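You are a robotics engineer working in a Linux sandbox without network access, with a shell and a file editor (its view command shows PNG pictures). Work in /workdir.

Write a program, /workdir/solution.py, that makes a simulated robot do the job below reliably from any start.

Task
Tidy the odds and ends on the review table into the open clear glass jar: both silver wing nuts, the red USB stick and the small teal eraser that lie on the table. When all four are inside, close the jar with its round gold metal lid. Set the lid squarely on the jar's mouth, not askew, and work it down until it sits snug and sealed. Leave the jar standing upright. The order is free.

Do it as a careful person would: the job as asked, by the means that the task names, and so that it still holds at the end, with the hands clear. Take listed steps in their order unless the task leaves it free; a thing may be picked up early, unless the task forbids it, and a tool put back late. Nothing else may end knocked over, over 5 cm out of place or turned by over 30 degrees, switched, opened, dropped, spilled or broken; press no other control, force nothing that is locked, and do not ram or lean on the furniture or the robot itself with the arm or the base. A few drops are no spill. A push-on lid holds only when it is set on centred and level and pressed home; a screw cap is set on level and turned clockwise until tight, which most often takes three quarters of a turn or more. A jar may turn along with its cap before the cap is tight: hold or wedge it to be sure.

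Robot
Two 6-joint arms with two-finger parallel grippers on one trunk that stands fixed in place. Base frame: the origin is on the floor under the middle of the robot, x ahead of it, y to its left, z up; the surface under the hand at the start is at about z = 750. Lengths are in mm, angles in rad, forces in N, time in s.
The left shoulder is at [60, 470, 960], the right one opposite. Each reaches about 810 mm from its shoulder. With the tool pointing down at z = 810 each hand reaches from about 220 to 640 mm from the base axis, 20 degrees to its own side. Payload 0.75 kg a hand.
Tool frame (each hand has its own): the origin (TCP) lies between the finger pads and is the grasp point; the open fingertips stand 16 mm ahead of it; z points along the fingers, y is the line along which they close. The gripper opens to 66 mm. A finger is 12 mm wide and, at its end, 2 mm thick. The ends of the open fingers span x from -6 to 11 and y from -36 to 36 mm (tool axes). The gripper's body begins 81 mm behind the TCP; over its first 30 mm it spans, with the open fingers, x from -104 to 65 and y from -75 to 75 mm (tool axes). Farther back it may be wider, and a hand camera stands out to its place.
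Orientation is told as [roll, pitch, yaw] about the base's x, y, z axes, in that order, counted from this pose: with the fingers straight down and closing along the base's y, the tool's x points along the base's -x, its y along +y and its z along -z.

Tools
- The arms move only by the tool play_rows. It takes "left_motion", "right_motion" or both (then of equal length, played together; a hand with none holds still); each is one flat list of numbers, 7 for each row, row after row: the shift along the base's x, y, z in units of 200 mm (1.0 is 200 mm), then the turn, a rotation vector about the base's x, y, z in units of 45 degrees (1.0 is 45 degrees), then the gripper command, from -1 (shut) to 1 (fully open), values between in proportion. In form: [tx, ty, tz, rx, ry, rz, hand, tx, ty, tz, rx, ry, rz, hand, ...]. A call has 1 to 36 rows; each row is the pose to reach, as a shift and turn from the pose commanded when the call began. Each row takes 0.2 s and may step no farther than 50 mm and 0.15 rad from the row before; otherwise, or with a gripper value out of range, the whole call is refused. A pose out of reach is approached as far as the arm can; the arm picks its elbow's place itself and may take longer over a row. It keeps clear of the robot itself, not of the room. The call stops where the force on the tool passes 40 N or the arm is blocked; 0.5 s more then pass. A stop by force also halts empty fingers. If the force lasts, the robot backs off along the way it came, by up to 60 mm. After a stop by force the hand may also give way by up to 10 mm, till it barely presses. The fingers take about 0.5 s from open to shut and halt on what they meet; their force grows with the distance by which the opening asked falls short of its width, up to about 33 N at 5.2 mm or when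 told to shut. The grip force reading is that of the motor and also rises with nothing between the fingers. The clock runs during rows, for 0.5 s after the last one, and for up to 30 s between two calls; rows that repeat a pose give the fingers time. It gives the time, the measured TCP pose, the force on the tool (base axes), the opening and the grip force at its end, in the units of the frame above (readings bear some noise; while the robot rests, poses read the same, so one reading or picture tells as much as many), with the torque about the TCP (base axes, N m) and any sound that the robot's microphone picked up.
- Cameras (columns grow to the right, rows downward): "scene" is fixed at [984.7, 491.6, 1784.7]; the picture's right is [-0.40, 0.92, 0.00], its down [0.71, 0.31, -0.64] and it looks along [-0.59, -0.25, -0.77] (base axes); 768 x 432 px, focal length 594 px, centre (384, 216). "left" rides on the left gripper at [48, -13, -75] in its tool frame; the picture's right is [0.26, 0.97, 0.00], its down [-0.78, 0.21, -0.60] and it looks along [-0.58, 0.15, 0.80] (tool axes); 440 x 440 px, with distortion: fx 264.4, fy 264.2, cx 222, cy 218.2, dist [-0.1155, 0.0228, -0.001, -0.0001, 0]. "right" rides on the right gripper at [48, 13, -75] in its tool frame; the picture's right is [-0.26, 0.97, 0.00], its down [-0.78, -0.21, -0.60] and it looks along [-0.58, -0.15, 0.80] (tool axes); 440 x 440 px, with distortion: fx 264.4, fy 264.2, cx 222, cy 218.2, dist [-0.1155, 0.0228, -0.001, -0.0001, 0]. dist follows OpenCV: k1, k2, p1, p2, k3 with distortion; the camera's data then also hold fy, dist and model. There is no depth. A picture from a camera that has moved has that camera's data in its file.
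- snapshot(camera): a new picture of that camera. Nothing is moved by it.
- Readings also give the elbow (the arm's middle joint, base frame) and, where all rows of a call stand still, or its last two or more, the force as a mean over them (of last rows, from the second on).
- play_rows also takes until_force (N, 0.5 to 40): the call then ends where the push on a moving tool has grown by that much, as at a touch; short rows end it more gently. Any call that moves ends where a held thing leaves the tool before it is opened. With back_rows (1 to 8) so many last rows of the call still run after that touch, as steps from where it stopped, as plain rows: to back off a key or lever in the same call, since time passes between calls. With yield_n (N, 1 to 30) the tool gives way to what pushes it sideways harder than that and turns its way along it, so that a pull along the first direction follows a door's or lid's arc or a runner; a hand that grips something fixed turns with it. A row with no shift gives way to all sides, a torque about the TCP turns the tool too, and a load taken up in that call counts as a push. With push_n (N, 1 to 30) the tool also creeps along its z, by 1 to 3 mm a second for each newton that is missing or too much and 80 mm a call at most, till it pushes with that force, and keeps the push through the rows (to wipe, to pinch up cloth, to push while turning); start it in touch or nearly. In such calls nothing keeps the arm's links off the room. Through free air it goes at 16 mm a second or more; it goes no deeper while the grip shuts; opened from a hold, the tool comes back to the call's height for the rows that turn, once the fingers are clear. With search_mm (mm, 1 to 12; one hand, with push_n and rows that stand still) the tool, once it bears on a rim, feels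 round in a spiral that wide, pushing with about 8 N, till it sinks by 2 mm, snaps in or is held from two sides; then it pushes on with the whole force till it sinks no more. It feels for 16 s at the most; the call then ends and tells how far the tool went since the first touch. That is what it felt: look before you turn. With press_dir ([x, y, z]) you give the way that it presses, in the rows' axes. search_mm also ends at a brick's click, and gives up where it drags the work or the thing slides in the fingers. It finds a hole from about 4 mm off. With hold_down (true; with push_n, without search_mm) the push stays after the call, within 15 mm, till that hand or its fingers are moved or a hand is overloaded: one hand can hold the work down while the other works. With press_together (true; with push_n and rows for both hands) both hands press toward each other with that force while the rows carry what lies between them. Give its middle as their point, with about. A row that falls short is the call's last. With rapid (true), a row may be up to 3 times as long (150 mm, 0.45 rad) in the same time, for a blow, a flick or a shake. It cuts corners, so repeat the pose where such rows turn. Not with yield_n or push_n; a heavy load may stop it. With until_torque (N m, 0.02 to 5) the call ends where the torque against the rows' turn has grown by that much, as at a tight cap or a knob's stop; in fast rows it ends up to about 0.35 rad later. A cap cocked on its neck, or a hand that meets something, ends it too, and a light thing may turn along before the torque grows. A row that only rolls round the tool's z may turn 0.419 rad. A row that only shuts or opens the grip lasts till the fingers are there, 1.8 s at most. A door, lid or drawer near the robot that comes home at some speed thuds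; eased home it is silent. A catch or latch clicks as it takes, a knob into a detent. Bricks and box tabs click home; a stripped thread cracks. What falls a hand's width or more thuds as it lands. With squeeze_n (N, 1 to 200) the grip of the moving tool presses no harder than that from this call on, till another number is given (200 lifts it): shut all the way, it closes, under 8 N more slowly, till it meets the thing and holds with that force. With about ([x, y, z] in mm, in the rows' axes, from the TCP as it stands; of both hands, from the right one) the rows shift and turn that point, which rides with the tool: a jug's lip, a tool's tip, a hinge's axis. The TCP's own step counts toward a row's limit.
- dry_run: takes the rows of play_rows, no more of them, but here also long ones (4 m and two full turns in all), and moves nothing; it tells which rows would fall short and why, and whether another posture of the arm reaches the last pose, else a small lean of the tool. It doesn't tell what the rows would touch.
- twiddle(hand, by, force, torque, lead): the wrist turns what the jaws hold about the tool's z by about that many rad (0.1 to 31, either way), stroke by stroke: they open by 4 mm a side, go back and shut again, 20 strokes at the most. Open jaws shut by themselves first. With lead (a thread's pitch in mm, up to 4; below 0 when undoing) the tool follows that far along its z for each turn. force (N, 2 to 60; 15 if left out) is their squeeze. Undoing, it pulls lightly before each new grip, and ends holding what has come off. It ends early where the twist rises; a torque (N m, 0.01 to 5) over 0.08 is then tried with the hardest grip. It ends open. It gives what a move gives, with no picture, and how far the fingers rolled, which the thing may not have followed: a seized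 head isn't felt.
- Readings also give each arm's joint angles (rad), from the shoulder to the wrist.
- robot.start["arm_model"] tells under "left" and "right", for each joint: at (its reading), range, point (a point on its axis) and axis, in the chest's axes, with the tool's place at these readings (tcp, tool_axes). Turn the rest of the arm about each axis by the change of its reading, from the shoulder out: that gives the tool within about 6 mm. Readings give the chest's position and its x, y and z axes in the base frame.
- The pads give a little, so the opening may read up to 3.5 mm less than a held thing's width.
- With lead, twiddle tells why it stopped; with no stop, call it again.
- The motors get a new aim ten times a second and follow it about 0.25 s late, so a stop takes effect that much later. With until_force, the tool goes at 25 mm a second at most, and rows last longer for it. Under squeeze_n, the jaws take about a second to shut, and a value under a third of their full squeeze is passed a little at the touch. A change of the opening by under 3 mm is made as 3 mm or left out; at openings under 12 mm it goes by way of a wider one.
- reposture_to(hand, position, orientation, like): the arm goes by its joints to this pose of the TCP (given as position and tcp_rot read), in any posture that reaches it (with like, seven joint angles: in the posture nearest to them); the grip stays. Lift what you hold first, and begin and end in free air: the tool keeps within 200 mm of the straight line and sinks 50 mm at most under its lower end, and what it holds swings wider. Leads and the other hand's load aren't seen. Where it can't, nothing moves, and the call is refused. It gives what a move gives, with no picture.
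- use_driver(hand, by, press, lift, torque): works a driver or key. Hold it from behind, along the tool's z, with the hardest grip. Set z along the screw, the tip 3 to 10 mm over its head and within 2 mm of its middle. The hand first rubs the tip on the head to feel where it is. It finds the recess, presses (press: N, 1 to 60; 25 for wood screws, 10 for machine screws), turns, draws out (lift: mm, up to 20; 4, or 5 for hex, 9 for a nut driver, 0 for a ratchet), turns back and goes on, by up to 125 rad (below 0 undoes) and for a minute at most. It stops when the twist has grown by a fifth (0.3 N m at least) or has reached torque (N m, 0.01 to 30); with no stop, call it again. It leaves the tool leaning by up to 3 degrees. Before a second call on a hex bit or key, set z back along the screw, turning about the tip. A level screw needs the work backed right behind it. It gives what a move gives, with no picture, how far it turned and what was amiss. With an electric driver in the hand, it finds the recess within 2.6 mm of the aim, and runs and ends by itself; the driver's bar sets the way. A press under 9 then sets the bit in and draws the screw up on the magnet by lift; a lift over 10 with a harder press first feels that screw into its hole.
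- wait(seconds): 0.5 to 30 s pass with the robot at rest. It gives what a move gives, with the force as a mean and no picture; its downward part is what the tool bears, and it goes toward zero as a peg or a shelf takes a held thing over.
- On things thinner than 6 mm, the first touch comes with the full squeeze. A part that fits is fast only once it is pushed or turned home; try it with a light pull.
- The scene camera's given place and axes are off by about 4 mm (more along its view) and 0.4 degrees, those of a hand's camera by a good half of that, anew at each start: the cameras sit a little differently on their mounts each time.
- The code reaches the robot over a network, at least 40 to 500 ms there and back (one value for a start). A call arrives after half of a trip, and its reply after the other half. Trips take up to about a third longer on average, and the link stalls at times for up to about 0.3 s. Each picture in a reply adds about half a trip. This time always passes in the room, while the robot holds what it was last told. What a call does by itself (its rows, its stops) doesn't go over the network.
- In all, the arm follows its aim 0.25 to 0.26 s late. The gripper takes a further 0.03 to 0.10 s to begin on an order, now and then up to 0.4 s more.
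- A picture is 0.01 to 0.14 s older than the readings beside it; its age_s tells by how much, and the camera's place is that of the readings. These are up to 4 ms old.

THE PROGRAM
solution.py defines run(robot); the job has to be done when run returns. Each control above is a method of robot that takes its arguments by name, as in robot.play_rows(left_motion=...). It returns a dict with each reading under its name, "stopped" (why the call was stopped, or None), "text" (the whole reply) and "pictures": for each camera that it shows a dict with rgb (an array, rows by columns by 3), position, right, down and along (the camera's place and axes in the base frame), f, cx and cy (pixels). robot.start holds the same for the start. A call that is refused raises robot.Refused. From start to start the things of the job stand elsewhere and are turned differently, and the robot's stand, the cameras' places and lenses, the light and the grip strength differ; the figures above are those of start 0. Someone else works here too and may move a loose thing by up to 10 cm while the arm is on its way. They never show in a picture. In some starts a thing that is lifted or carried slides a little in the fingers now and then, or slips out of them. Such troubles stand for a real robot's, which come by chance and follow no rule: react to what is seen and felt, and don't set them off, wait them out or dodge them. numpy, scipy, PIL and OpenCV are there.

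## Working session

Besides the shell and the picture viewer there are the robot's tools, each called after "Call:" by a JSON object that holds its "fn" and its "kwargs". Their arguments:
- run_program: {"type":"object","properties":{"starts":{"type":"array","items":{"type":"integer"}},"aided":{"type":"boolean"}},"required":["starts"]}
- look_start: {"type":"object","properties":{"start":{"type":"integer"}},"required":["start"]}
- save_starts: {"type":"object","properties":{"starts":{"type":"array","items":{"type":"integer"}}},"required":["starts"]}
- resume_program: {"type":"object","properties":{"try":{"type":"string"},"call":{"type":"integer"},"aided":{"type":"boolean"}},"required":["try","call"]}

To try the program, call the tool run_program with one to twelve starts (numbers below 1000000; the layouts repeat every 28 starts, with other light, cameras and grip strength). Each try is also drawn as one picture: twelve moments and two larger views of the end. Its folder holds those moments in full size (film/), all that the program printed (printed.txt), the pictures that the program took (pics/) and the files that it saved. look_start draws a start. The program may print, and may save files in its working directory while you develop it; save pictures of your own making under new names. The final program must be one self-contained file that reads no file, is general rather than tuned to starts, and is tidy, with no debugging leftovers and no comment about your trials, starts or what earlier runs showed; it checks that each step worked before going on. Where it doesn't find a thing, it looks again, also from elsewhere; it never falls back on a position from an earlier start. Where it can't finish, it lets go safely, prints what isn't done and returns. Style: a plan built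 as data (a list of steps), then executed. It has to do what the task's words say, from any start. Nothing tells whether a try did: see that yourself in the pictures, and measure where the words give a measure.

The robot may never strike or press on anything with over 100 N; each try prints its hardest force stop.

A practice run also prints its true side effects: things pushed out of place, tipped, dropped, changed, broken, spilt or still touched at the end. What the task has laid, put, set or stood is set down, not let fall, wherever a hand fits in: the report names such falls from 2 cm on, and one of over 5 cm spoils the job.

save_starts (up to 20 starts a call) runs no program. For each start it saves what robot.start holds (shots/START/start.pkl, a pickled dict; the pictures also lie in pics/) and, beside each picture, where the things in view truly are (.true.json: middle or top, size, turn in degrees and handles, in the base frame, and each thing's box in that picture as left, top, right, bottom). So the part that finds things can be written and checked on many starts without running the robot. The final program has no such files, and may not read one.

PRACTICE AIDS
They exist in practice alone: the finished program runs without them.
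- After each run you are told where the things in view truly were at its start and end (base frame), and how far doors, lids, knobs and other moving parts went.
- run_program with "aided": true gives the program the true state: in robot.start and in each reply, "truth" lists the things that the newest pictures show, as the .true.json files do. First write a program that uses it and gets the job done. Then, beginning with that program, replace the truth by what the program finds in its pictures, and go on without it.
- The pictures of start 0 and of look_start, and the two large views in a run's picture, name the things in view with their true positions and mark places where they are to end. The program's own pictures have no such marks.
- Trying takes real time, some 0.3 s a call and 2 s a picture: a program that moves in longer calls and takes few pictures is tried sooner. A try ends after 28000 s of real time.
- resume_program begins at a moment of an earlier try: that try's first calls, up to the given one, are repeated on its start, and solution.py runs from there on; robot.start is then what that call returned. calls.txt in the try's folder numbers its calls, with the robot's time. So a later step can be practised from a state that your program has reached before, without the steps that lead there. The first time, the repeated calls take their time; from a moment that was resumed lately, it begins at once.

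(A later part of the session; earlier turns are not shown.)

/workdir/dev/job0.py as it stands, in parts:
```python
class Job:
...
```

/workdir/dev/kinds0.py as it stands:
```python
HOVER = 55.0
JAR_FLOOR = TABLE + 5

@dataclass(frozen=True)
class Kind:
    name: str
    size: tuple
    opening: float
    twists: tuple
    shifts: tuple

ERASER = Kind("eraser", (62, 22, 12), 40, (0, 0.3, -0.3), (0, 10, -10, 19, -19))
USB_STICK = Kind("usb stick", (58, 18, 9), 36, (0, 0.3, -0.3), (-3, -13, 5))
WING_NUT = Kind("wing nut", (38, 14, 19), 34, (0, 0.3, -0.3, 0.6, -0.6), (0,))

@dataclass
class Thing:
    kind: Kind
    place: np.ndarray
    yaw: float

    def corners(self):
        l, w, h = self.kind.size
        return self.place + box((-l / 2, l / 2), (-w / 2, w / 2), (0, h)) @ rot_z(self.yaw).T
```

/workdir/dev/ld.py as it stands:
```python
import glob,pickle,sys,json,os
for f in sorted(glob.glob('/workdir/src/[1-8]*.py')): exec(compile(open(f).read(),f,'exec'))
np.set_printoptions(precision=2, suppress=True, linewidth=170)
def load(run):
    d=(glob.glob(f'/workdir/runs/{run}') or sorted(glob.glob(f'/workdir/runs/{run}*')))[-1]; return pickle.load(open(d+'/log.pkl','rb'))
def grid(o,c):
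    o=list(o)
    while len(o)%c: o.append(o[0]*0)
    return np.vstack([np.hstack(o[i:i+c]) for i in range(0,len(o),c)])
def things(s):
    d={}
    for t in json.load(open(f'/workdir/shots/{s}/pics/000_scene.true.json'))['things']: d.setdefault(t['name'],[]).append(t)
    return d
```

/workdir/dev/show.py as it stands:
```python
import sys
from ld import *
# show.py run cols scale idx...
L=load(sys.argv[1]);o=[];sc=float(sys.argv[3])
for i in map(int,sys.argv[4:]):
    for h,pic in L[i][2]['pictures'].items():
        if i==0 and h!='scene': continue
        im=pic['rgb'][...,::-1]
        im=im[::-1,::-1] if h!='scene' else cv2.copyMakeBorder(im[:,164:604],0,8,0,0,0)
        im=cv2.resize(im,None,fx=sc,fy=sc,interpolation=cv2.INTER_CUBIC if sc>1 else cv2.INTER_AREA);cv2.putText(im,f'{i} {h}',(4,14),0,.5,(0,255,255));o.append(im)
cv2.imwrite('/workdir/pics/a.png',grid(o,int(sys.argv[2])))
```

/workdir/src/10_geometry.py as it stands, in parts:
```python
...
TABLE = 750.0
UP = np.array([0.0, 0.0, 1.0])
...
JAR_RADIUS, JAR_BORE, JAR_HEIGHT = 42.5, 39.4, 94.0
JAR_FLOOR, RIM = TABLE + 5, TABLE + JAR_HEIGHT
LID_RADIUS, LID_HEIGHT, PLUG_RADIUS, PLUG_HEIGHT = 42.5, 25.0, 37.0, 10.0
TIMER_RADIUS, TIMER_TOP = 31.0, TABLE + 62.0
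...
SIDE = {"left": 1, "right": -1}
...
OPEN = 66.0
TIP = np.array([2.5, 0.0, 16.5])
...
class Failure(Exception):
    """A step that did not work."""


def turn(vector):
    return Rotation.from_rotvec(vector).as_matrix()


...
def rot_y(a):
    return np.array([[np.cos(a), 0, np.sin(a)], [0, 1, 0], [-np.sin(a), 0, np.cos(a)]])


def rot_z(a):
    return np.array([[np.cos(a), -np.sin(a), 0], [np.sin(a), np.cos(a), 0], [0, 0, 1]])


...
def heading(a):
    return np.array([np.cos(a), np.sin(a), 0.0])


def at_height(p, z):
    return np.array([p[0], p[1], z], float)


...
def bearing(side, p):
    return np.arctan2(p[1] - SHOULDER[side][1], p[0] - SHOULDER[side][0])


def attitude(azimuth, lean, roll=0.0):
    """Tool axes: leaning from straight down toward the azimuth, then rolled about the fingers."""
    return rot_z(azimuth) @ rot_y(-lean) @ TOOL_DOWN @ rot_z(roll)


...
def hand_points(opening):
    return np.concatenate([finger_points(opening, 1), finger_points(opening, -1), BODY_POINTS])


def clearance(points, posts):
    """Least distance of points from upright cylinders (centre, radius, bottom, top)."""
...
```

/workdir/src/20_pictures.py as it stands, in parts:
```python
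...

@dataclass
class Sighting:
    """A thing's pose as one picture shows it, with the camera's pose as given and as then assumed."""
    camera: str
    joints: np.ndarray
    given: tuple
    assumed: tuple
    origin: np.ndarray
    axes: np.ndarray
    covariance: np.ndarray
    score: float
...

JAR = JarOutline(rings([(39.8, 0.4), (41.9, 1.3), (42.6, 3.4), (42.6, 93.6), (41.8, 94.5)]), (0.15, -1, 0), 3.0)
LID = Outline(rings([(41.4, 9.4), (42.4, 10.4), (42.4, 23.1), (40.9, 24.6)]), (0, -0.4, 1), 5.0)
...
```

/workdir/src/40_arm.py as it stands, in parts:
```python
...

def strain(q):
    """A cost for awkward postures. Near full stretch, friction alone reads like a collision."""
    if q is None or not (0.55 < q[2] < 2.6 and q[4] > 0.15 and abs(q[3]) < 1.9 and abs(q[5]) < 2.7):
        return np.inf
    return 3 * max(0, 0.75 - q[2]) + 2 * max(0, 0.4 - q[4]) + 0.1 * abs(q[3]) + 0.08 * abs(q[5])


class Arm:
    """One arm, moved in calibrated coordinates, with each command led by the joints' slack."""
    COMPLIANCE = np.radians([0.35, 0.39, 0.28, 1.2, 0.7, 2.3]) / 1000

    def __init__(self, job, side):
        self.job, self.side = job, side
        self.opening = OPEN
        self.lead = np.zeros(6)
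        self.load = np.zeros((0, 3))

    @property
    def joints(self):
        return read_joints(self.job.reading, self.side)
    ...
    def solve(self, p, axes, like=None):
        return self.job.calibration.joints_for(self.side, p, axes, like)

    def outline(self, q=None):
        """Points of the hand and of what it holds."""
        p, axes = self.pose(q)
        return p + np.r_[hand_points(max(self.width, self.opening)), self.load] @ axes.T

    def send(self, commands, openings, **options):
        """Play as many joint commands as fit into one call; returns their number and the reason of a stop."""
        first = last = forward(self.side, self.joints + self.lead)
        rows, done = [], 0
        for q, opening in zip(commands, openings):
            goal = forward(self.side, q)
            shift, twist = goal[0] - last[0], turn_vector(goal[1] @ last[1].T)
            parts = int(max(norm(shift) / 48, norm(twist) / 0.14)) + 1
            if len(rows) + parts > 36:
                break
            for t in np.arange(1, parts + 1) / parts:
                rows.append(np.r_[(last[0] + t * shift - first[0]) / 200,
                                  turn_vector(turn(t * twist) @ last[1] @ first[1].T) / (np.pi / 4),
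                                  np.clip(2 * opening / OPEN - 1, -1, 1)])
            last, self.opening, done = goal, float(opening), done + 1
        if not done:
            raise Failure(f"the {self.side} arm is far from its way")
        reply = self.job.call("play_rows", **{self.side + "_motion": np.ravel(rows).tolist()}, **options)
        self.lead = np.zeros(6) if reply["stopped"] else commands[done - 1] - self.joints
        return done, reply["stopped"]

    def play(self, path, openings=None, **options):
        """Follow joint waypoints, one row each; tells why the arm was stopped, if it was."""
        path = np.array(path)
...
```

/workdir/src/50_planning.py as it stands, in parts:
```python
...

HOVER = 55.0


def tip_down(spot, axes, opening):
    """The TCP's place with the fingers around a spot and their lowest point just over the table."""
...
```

```bash
cd /workdir; sed -i 's/(0.15, -1, 0), 3.0)/(-0.2, -1, 0), 3.0)/' src/20_pictures.py; cat runs/007_start12/notes.txt | cut -c1-200; cd dev; python3 - <<'E'
from ld import *
L=load('007_start12'); print([(i,kw['camera']) for i,(n,kw,r) in enumerate(L) if n=='snapshot'])
E
```

```text
[30] misfit [1.2 3.3 1.3 1.  1.9 0.4 1.  0.9 0.4 0.4 1.5 0.6 0.5 0.2 0.6 0.9 0.4 1.  0.7 1.  0.7 0.9 0.8 1.1]
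[30] left [-1.3  0.4  0.1  5.3  0.7 -2.6] [-2.  -1.9  1.2]
[30] right [-0.4  0.2  0.   2.5  1.4  0.5] [ 6.4 -1.4  2.1]
[30] scene [-1.9  1.5  1.8] []
[30] landmarks [array([409.3,   9.1, 750. ]), array([ 469.2, -166.7,  812. ])] [411.0, 6.0, 797.0] [470.0, -170.0, 825.0]
[35] lid [-0.4 -0.5  1.3]
[37] pre [ 418.1 -208.   828.2] w 34.0 gf 0.0 F [-7.2, -3.9, 8.0] None []
[38] in [ 433.8 -196.8  827.3] w 34.0 gf 0.0 F [-6.9, -5.5, 7.3] None []
[38] err [ 0.8  0.  -0.7]
[39]    truth in lid [470.0, -170.0, 825.0] 0 [812.0, 837.0] jar [411.0, 6.0, 797.0] 0
[40] shut [ 434.1 -196.6  827.1] w 24.8 gf 24.2 F [-3.5, -4.7, 10.0] None []
[41]    truth shut lid [470.0, -170.0, 825.0] 0 [812.0, 838.0] jar [411.0, 6.0, 797.0] 0
[42] up [ 432.9 -197.4  894.9] w 24.8 gf 24.6 F [6.5, 4.5, -10.4] None []
[43]    truth up lid [469.0, -171.0, 892.0] 0 [879.0, 905.0] jar [411.0, 6.0, 797.0] 0
[43] held [-1.3 -0.6  1.4] [-0.2  0.6  0. ] 0.94 0.82 [0.2 0.1 0.1 0.2 0.1]
[43] own [ 2.9 -7.6 47.2] [  0.1  99.  -14. ]
[46] over [386.9 -26.7 883.4] w 24.8 gf 24.5 F [8.3, 9.0, -4.1] None []
[48] over left lid [ 0.2  0.9 17.5] [-6.5  5.   0. ] 0.85 1.0 jar [-0.4  0.3  0. ]
[49] over right lid [ 0.2  0.1 18.7] [-6.9  5.1  0. ] 0.85 0.83 jar [2.4 3.2 0. ]
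[49]    truth over lid [412.0, 8.0, 875.0] 8 [853.0, 896.0] jar [411.0, 6.0, 797.0] 0
[54] down [386.2 -27.1 866.8] w 24.8 gf 24.1 F [-8.2, -7.5, 7.4] None []
[54] err [0.1 0.6 2.7]
[55] down left lid [0.2 0.6 0.9] [-6.9  4.6 -0. ] 0.82 1.0 jar [-0.6  0.4  0. ]
[56] down right lid [0.1 0.3 2.4] [-7.   5.1  0. ] 0.86 0.82 jar [ 0.2 -0.   0. ]
[56]    truth down lid [412.0, 8.0, 858.0] 8 [837.0, 879.0] jar [411.0, 6.0, 797.0] 0
[57] open [387.  -26.5 867.2] w 32.9 gf 0.4 F [-3.4, -5.2, -10.0] None []
[58] open left lid [ 0.4  0.8 -3.2] [-8.7  6.1 -0. ] 0.83 1.0 jar [-0.3  0.2  0. ]
[59] open right lid [ 0.7  0.8 -2.8] [-7.9  4.9 -0.1] 0.69 0.93 jar [0.2 0.  0. ]
[59]    truth open lid [413.0, 9.0, 854.0] 11 [830.0, 878.0] jar [411.0, 6.0, 797.0] 0
[60] out [372.  -47.8 867.8] w 32.8 gf 0.1 F [8.2, 10.1, -10.1] None []
[61] out left lid [ 0.4 -0.3 -9.4] [-0.6 -0.1 -0. ] 0.97 1.0 jar [ 1.1 -0.3  0. ]
[62] out right lid [12.5  3.9 -5.4] [-6.1  4.5  0. ] 0.67 0.85 jar [0.6 0.6 0. ]
[62]    truth out lid [411.0, 6.0, 848.0] 0 [836.0, 861.0] jar [411.0, 7.0, 797.0] 0
[69] above [407.7   6.  889.9] w 0.0 gf 18.7 F [-0.4, 0.9, -6.5] None []
[70] press [406.7   4.3 883.7] w 0.0 gf 18.8 F [4.5, 8.3, 3.9] None []
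[71]    truth press lid [411.0, 6.0, 848.0] 0 [836.0, 861.0] jar [411.0, 7.0, 797.0] 0
[72] press [406.3   2.9 879.1] w 0.0 gf 19.0 F [-2.1, -2.0, 6.1] None []
[73]    truth press lid [412.0, 7.0, 848.0] 0 [835.0, 861.0] jar [411.0, 7.0, 797.0] 0
[74] press [406.6   3.4 878. ] w 0.0 gf 19.0 F [-6.7, -9.5, 11.7] None ['heard: snap']
[75]    truth press lid [411.0, 7.0, 847.0] 0 [834.0, 860.0] jar [411.0, 7.0, 797.0] 0
[76] press [408.    5.2 877.8] w 0.0 gf 19.4 F [-13.5, -16.6, 13.0] None []
[77]    truth press lid [411.0, 7.0, 847.0] 0 [834.0, 860.0] jar [411.0, 7.0, 797.0] 0
[78] press [410.    6.9 878.3] w 0.0 gf 18.5 F [-10.8, -15.0, 19.1] None []
[79]    truth press lid [413.0, 8.0, 848.0] 1 [834.0, 862.0] jar [412.0, 7.0, 798.0] 1
[80] press [412.5   9.9 879.8] w 0.0 gf 19.1 F [-14.4, -20.9, 21.8] None []
[81]    truth press lid [415.0, 10.0, 849.0] 3 [833.0, 865.0] jar [413.0, 8.0, 799.0] 3
[84]    truth end lid [412.0, 7.0, 847.0] 0 [834.0, 860.0] jar [412.0, 7.0, 797.0] 0
[84] cpu 14.79
[(3, 'scene'), (6, 'right'), (8, 'right'), (10, 'right'), (12, 'right'), (14, 'right'), (16, 'right'), (19, 'left'), (21, 'left'), (23, 'left'), (25, 'left'), (27, 'left'), (29, 'left'), (35, 'right'), (39, 'right'), (41, 'right'), (43, 'right'), (48, 'left'), (49, 'right'), (55, 'left'), (56, 'right'), (58, 'left'), (59, 'right'), (61, 'left'), (62, 'right'), (71, 'scene'), (73, 'scene'), (75, 'scene'), (77, 'scene'), (79, 'scene'), (81, 'scene'), (83, 'right'), (84, 'scene')]
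```

```bash
cd /workdir/dev; python3 show.py 007_start12 4 0.75 35 39 43 55 56 58 61 83
```

```text
(no output)
```

View /workdir/pics/a.png

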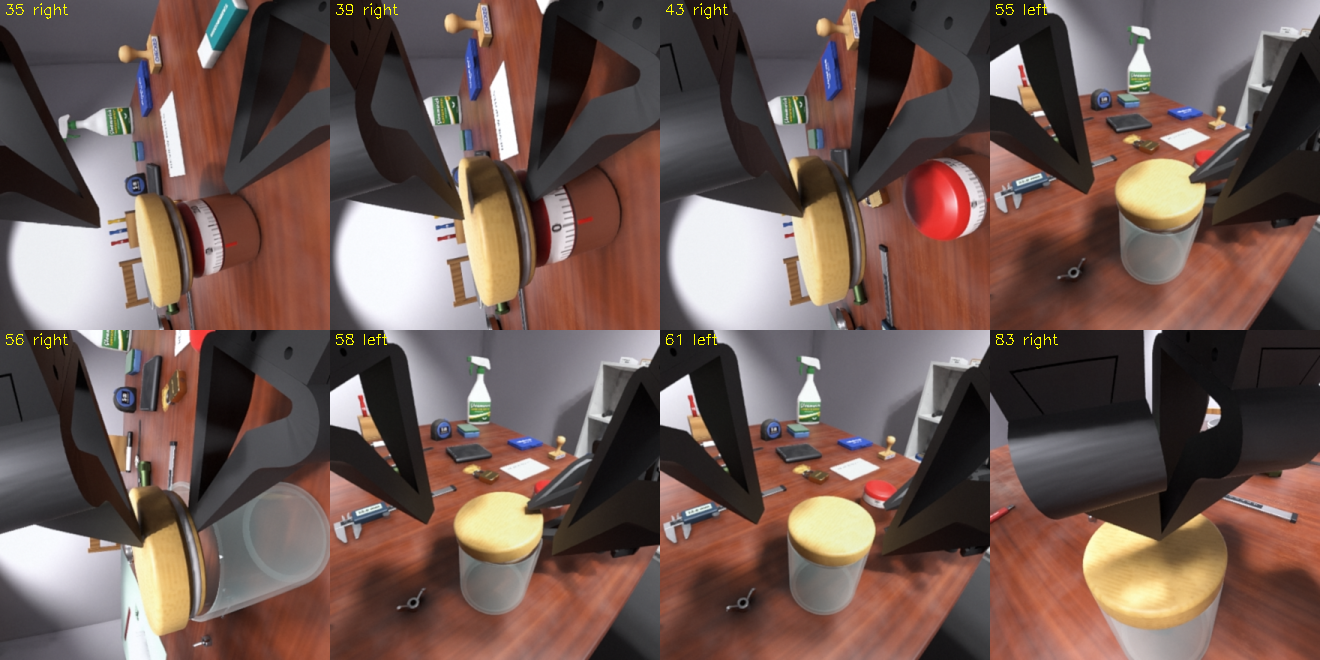

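```bash
cd /workdir; python3 - <<'E'
s=open('src/40_arm.py').read()
old=s[s.index("def strain(q):"):s.index("class Arm:")]
new='''def strain(q, bend=1):
    """A cost for awkward postures, with the wrist bent down (1) or up (-1).

    Near full stretch, friction alone reads like a collision.
    """
    if q is None or not (0.55 < q[2] < 2.6 and bend * q[4] > 0.15 and abs(q[3]) < 1.9 and abs(q[5]) < 2.7):
        return np.inf
    return 3 * max(0, 0.75 - q[2]) + 2 * max(0, 0.4 - abs(q[4])) + 0.1 * abs(q[3]) + 0.08 * abs(q[5])


'''
s=s.replace(old,new)
s=s.replace('''        self.load = np.zeros((0, 3))

    @property
    def joints''','''        self.held = None

    @property
    def joints''')
s=s.replace('''        return p + np.r_[hand_points(max(self.width, self.opening)), self.load] @ axes.T
''','''        load = self.held.points if self.held else np.zeros((0, 3))
        return p + np.r_[hand_points(max(self.width, self.opening)), load] @ axes.T
''')
s=s.replace('''class Arm:
''','''@dataclass
class Load:
    """What a hand holds: its points in tool axes, and the hand's pose where it was taken."""
    name: str
    points: np.ndarray
    taken_at: tuple


class Arm:
''')
s=s.replace('''commands[done - 1] - self.joints
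        return done''','''commands[done - 1] - self.joints
        if self.held and self.width < 4:
            name, self.held = self.held.name, None
            raise Slipped(f"the {name} has slipped out of the fingers")
        return done''')
open('src/40_arm.py','w').write(s)
s=open('src/10_geometry.py').read()
s=s.replace('''    """A step that did not work."""
''','''    """A step that did not work."""


class Slipped(Failure):
    """A held thing has left the fingers."""
''')
open('src/10_geometry.py','w').write(s)
E
cat dev/t12.py
```

```text
import ld
for f in ('kinds0.py','job0.py'): exec(open(f).read(),ld.__dict__)
from ld import *
class R: start=pickle.load(open('/workdir/shots/0/start.pkl','rb'))
job=Job(R)
for s in range(28):
    T=things(s); jar=at_height(T['glass storage jar'][0]['centre'],TABLE); lid=at_height(T['lid'][0]['centre'],TIMER_TOP)
    job.posts = posts = [(jar, JAR_RADIUS, TABLE, RIM), (lid, LID_RADIUS, TABLE, TIMER_TOP + LID_HEIGHT)]
    line=f'{s:2d} '
    for kind in (ERASER,USB_STICK,WING_NUT):
      for t in T[kind.name]:
        thing = Thing(kind, at_height(t['centre'], TABLE), np.radians(t['yaw']))
        side = min(SIDE, key=lambda s: max(apart(SHOULDER[s], thing.place), apart(SHOULDER[s], jar) - 60)); arm=job.arms[side]
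        g=plan_grasp(arm,thing,posts)
        if g is None: line+=f'| {side[0]} NONE {apart(SHOULDER[side],thing.place):.0f}       '; continue
        A=g[2]; p=tip_down(g[1],A,kind.size[1]); load=(thing.corners()-p)@A
        r=plan_release(arm,jar,load,t['size'][1]+7,JAR_FLOOR+4)
        line+=f'| {side[0]} c{g[0]:.1f} p{np.degrees(np.arcsin(-A[2,0])):3.0f} b{np.degrees(np.arcsin(A[2,1])):3.0f} t{np.degrees(np.arcsin(A[:,1]@heading(thing.yaw))):3.0f} s{apart(g[1],thing.place):2.0f} '+('NOREL' if r is None else f'l{np.degrees(np.arccos(-r[2][2,2])):2.0f} f{(r[1]+load.mean(0)@r[2].T)[2]-JAR_FLOOR-t["size"][2]/2:2.0f}')
    print(line)
```

```bash
cd /workdir; cat >> src/50_planning.py <<'E'


def lid_hold(way):
    """The lid's origin and upward axis in tool axes, pinched at its edge with the tool's y up (1) or down (-1)."""
    axes = attitude(0, LID_LEAN, way * np.pi / 2)
    return TIP + np.array([LID_BITE, 0, -LID_HEIGHT / 2]) @ axes, UP @ axes


def plan_sideways(arm, origin, tilt, hold, posts):
    """The easiest pose that has the held lid at `origin` with its far side down by `tilt`.

    Gives (cost, place, axes, the level direction of the fingers), or None.
    """
    (own_origin, own_up), hand, options = hold, hand_points(OPEN), []
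    for swing in np.radians(np.arange(-70, 71, 7)):
        azimuth = bearing(arm.side, origin) + swing
        axes = attitude(azimuth, LID_LEAN - tilt, np.sign(own_up[1]) * np.pi / 2)
        axes = turn(np.cross(axes @ own_up, rot_z(azimuth) @ rot_y(tilt) @ UP)) @ axes
        p, ahead = origin - axes @ own_origin, heading(azimuth)
        places = [p - back * ahead + rise * UP for back in (0, LID_STANDOFF) for rise in (0, LID_LIFT)]
        cost = max(strain(arm.solve(place, axes), bend=-1) for place in places)
        gap = min(clearance(place + hand @ axes.T, posts) for place in places)
        if cost < np.inf and gap > 6:
            options.append((cost + 0.6 * abs(swing) + max(0, 25 - gap) / 15, p, axes, ahead))
    return min(options, key=lambda option: option[0], default=None)
E
python3 - <<'E'
s=open('/workdir/src/50_planning.py').read()
s=s.replace("HOVER = 55.0\n","HOVER = 55.0\nLID_LEAN, LID_TILT = np.radians(82), np.radians(9)\nLID_BITE, LID_STANDOFF, LID_LIFT = 30.0, 40.0, 60.0\n",1)
open('/workdir/src/50_planning.py','w').write(s)
E
cat > dev/t30.py <<'E'
import ld
exec(open('job0.py').read(),ld.__dict__)
from ld import *
class R: start=pickle.load(open('/workdir/shots/0/start.pkl','rb'))
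job=Job(R)
for s in range(28):
    T=things(s); jar=at_height(T['glass storage jar'][0]['centre'],TABLE); lid=at_height(T['lid'][0]['centre'],TIMER_TOP)
    line=f'{s:2d} {jar[:2]} {lid[:2]}'
    for side in SIDE:
      for way in (1,-1):
        arm=job.arms[side]; h=lid_hold(way)
        a=plan_sideways(arm,lid,0,h,[(jar,JAR_RADIUS,TABLE,RIM)]); b=plan_sideways(arm,at_height(jar,RIM-1),LID_TILT,h,[(lid,TIMER_RADIUS,TABLE,TIMER_TOP)])
        line+=f' |{side[0]}{way:+d}'
        for o,t in ((a,lid),(b,jar)):
            if o is None: line+=' ---'; continue
            q=arm.solve(o[1],o[2]); line+=f' {o[0]:.1f} s{np.degrees(np.arctan2(o[3][1],o[3][0])-bearing(side,t)):.0f} e{np.degrees(q[2]):.0f}'
    print(line)
E
cd dev; python3 t30.py
```

```text
 0 [457.  31.] [ 520. -170.] |l+1 --- 0.1 s-0 e107 |l-1 --- 0.1 s-0 e107 |r+1 0.1 s0 e116 0.1 s0 e96 |r-1 0.1 s0 e116 0.1 s0 e96
 1 [384. -44.] [ 520. -170.] |l+1 --- 0.1 s0 e104 |l-1 --- 0.1 s0 e104 |r+1 0.1 s0 e116 0.1 s0 e120 |r-1 0.1 s0 e116 0.1 s0 e120
 2 [480. -56.] [ 520. -170.] |l+1 --- 0.1 s0 e87 |l-1 --- 0.1 s0 e87 |r+1 0.1 s0 e116 0.1 s0 e108 |r-1 0.1 s0 e116 0.1 s0 e108
 3 [341.   7.] [ 470. -120.] |l+1 --- 0.1 s0 e119 |l-1 0.7 s-35 e50 0.1 s0 e119 |r+1 0.1 s0 e118 0.1 s0 e116 |r-1 0.1 s0 e118 0.1 s0 e116
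 4 [348. -85.] [ 470. -170.] |l+1 --- 0.1 s0 e99 |l-1 --- 0.1 s0 e99 |r+1 0.1 s0 e124 0.1 s0 e131 |r-1 0.1 s0 e124 0.1 s0 e131
 5 [464.  13.] [ 520. -170.] |l+1 --- 0.1 s0 e103 |l-1 --- 0.1 s0 e103 |r+1 0.1 s0 e116 0.1 s0 e98 |r-1 0.1 s0 e116 0.1 s0 e98
 6 [385. -29.] [ 470. -170.] |l+1 --- 0.1 s0 e106 |l-1 --- 0.1 s0 e106 |r+1 0.1 s0 e124 0.1 s0 e117 |r-1 0.1 s0 e124 0.1 s0 e117
 7 [398.   7.] [ 470. -170.] |l+1 --- 0.1 s0 e112 |l-1 --- 0.1 s0 e112 |r+1 0.1 s0 e124 0.1 s0 e109 |r-1 0.1 s0 e124 0.1 s0 e109
 8 [385.  58.] [ 470. -170.] |l+1 0.5 s21 e49 0.1 s0 e122 |l-1 --- 0.1 s0 e122 |r+1 0.1 s0 e124 0.1 s0 e101 |r-1 0.1 s0 e124 0.1 s0 e101
 9 [389.  -5.] [ 520. -170.] |l+1 --- 0.1 s0 e111 |l-1 --- 0.1 s0 e111 |r+1 0.1 s0 e116 0.1 s0 e112 |r-1 0.1 s0 e116 0.1 s0 e112
10 [376. -42.] [ 520. -170.] |l+1 --- 0.1 s0 e105 |l-1 --- 0.1 s0 e105 |r+1 0.1 s0 e116 0.1 s0 e121 |r-1 0.1 s0 e116 0.1 s0 e121
11 [293. -24.] [ 420. -170.] |l+1 --- 0.1 s0 e118 |l-1 1.0 s-28 e53 0.1 s0 e118 |r+1 0.1 s0 e132 0.1 s0 e127 |r-1 0.1 s0 e132 0.1 s0 e127
12 [411.   6.] [ 470. -170.] |l+1 --- 0.1 s0 e110 |l-1 --- 0.1 s0 e110 |r+1 0.1 s0 e124 0.1 s0 e107 |r-1 0.1 s0 e124 0.1 s0 e107
13 [487.  30.] [ 470. -120.] |l+1 0.4 s14 e70 0.1 s0 e102 |l-1 0.5 s28 e60 0.1 s0 e102 |r+1 0.1 s0 e118 0.2 s-7 e90 |r-1 0.1 s0 e118 0.2 s0 e91
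14 [388. -30.] [ 520. -170.] |l+1 --- 0.1 s0 e106 |l-1 --- 0.1 s0 e106 |r+1 0.1 s0 e116 0.1 s0 e117 |r-1 0.1 s0 e116 0.1 s0 e117
15 [417. -48.] [ 470. -220.] |l+1 --- 0.1 s0 e98 |l-1 --- 0.1 s0 e98 |r+1 0.1 s0 e129 0.1 s0 e116 |r-1 0.1 s0 e129 0.1 s0 e116
16 [351.  26.] [ 470. -120.] |l+1 --- 0.1 s0 e121 |l-1 1.4 s-35 e50 0.1 s0 e121 |r+1 0.1 s0 e118 0.1 s0 e111 |r-1 0.1 s0 e118 0.1 s0 e111
17 [353.  83.] [ 470. -120.] |l+1 0.7 s35 e50 0.1 s0 e131 |l-1 1.5 s-35 e50 0.1 s0 e131 |r+1 0.1 s0 e118 0.1 s0 e99 |r-1 0.1 s0 e118 0.1 s0 e99
18 [455. -47.] [ 520. -170.] |l+1 --- 0.1 s0 e93 |l-1 --- 0.1 s0 e93 |r+1 0.1 s0 e116 0.1 s0 e110 |r-1 0.1 s0 e116 0.1 s0 e110
19 [387.  87.] [ 520. -120.] |l+1 0.6 s28 e47 0.1 s0 e127 |l-1 --- 0.1 s0 e127 |r+1 0.1 s0 e109 0.1 s0 e94 |r-1 0.1 s0 e109 0.1 s0 e94
20 [478. -23.] [ 470. -170.] |l+1 0.5 s21 e49 0.1 s0 e94 |l-1 1.5 s21 e50 0.1 s0 e94 |r+1 0.1 s0 e124 0.1 s0 e102 |r-1 0.1 s0 e124 0.1 s0 e102
21 [412. -14.] [ 470. -170.] |l+1 --- 0.1 s0 e106 |l-1 --- 0.1 s0 e106 |r+1 0.1 s0 e124 0.1 s0 e111 |r-1 0.1 s0 e124 0.1 s0 e111
22 [410. -48.] [ 520. -170.] |l+1 --- 0.1 s0 e99 |l-1 --- 0.1 s0 e99 |r+1 0.1 s0 e116 0.1 s0 e117 |r-1 0.1 s0 e116 0.1 s0 e117
23 [ 486. -105.] [ 470. -220.] |l+1 --- 0.3 s0 e74 |l-1 --- 0.3 s0 e74 |r+1 0.1 s0 e129 0.2 s-7 e114 |r-1 0.1 s0 e129 0.2 s0 e114
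24 [408. -43.] [ 470. -220.] |l+1 --- 0.1 s0 e101 |l-1 --- 0.1 s0 e101 |r+1 0.1 s0 e129 0.1 s0 e117 |r-1 0.1 s0 e129 0.1 s0 e117
25 [438.   9.] [ 520. -220.] |l+1 --- 0.1 s0 e106 |l-1 --- 0.1 s0 e106 |r+1 0.1 s0 e121 0.1 s0 e103 |r-1 0.1 s0 e121 0.1 s0 e103
26 [379.  32.] [ 420. -170.] |l+1 0.5 s21 e60 0.1 s0 e119 |l-1 --- 0.1 s0 e119 |r+1 0.1 s0 e132 0.1 s0 e107 |r-1 0.1 s0 e132 0.1 s0 e107
27 [445.  37.] [ 470. -120.] |l+1 0.6 s28 e59 0.1 s0 e110 |l-1 1.1 s35 e52 0.1 s0 e110 |r+1 0.1 s0 e118 0.1 s0 e96 |r-1 0.1 s0 e118 0.1 s0 e96
```

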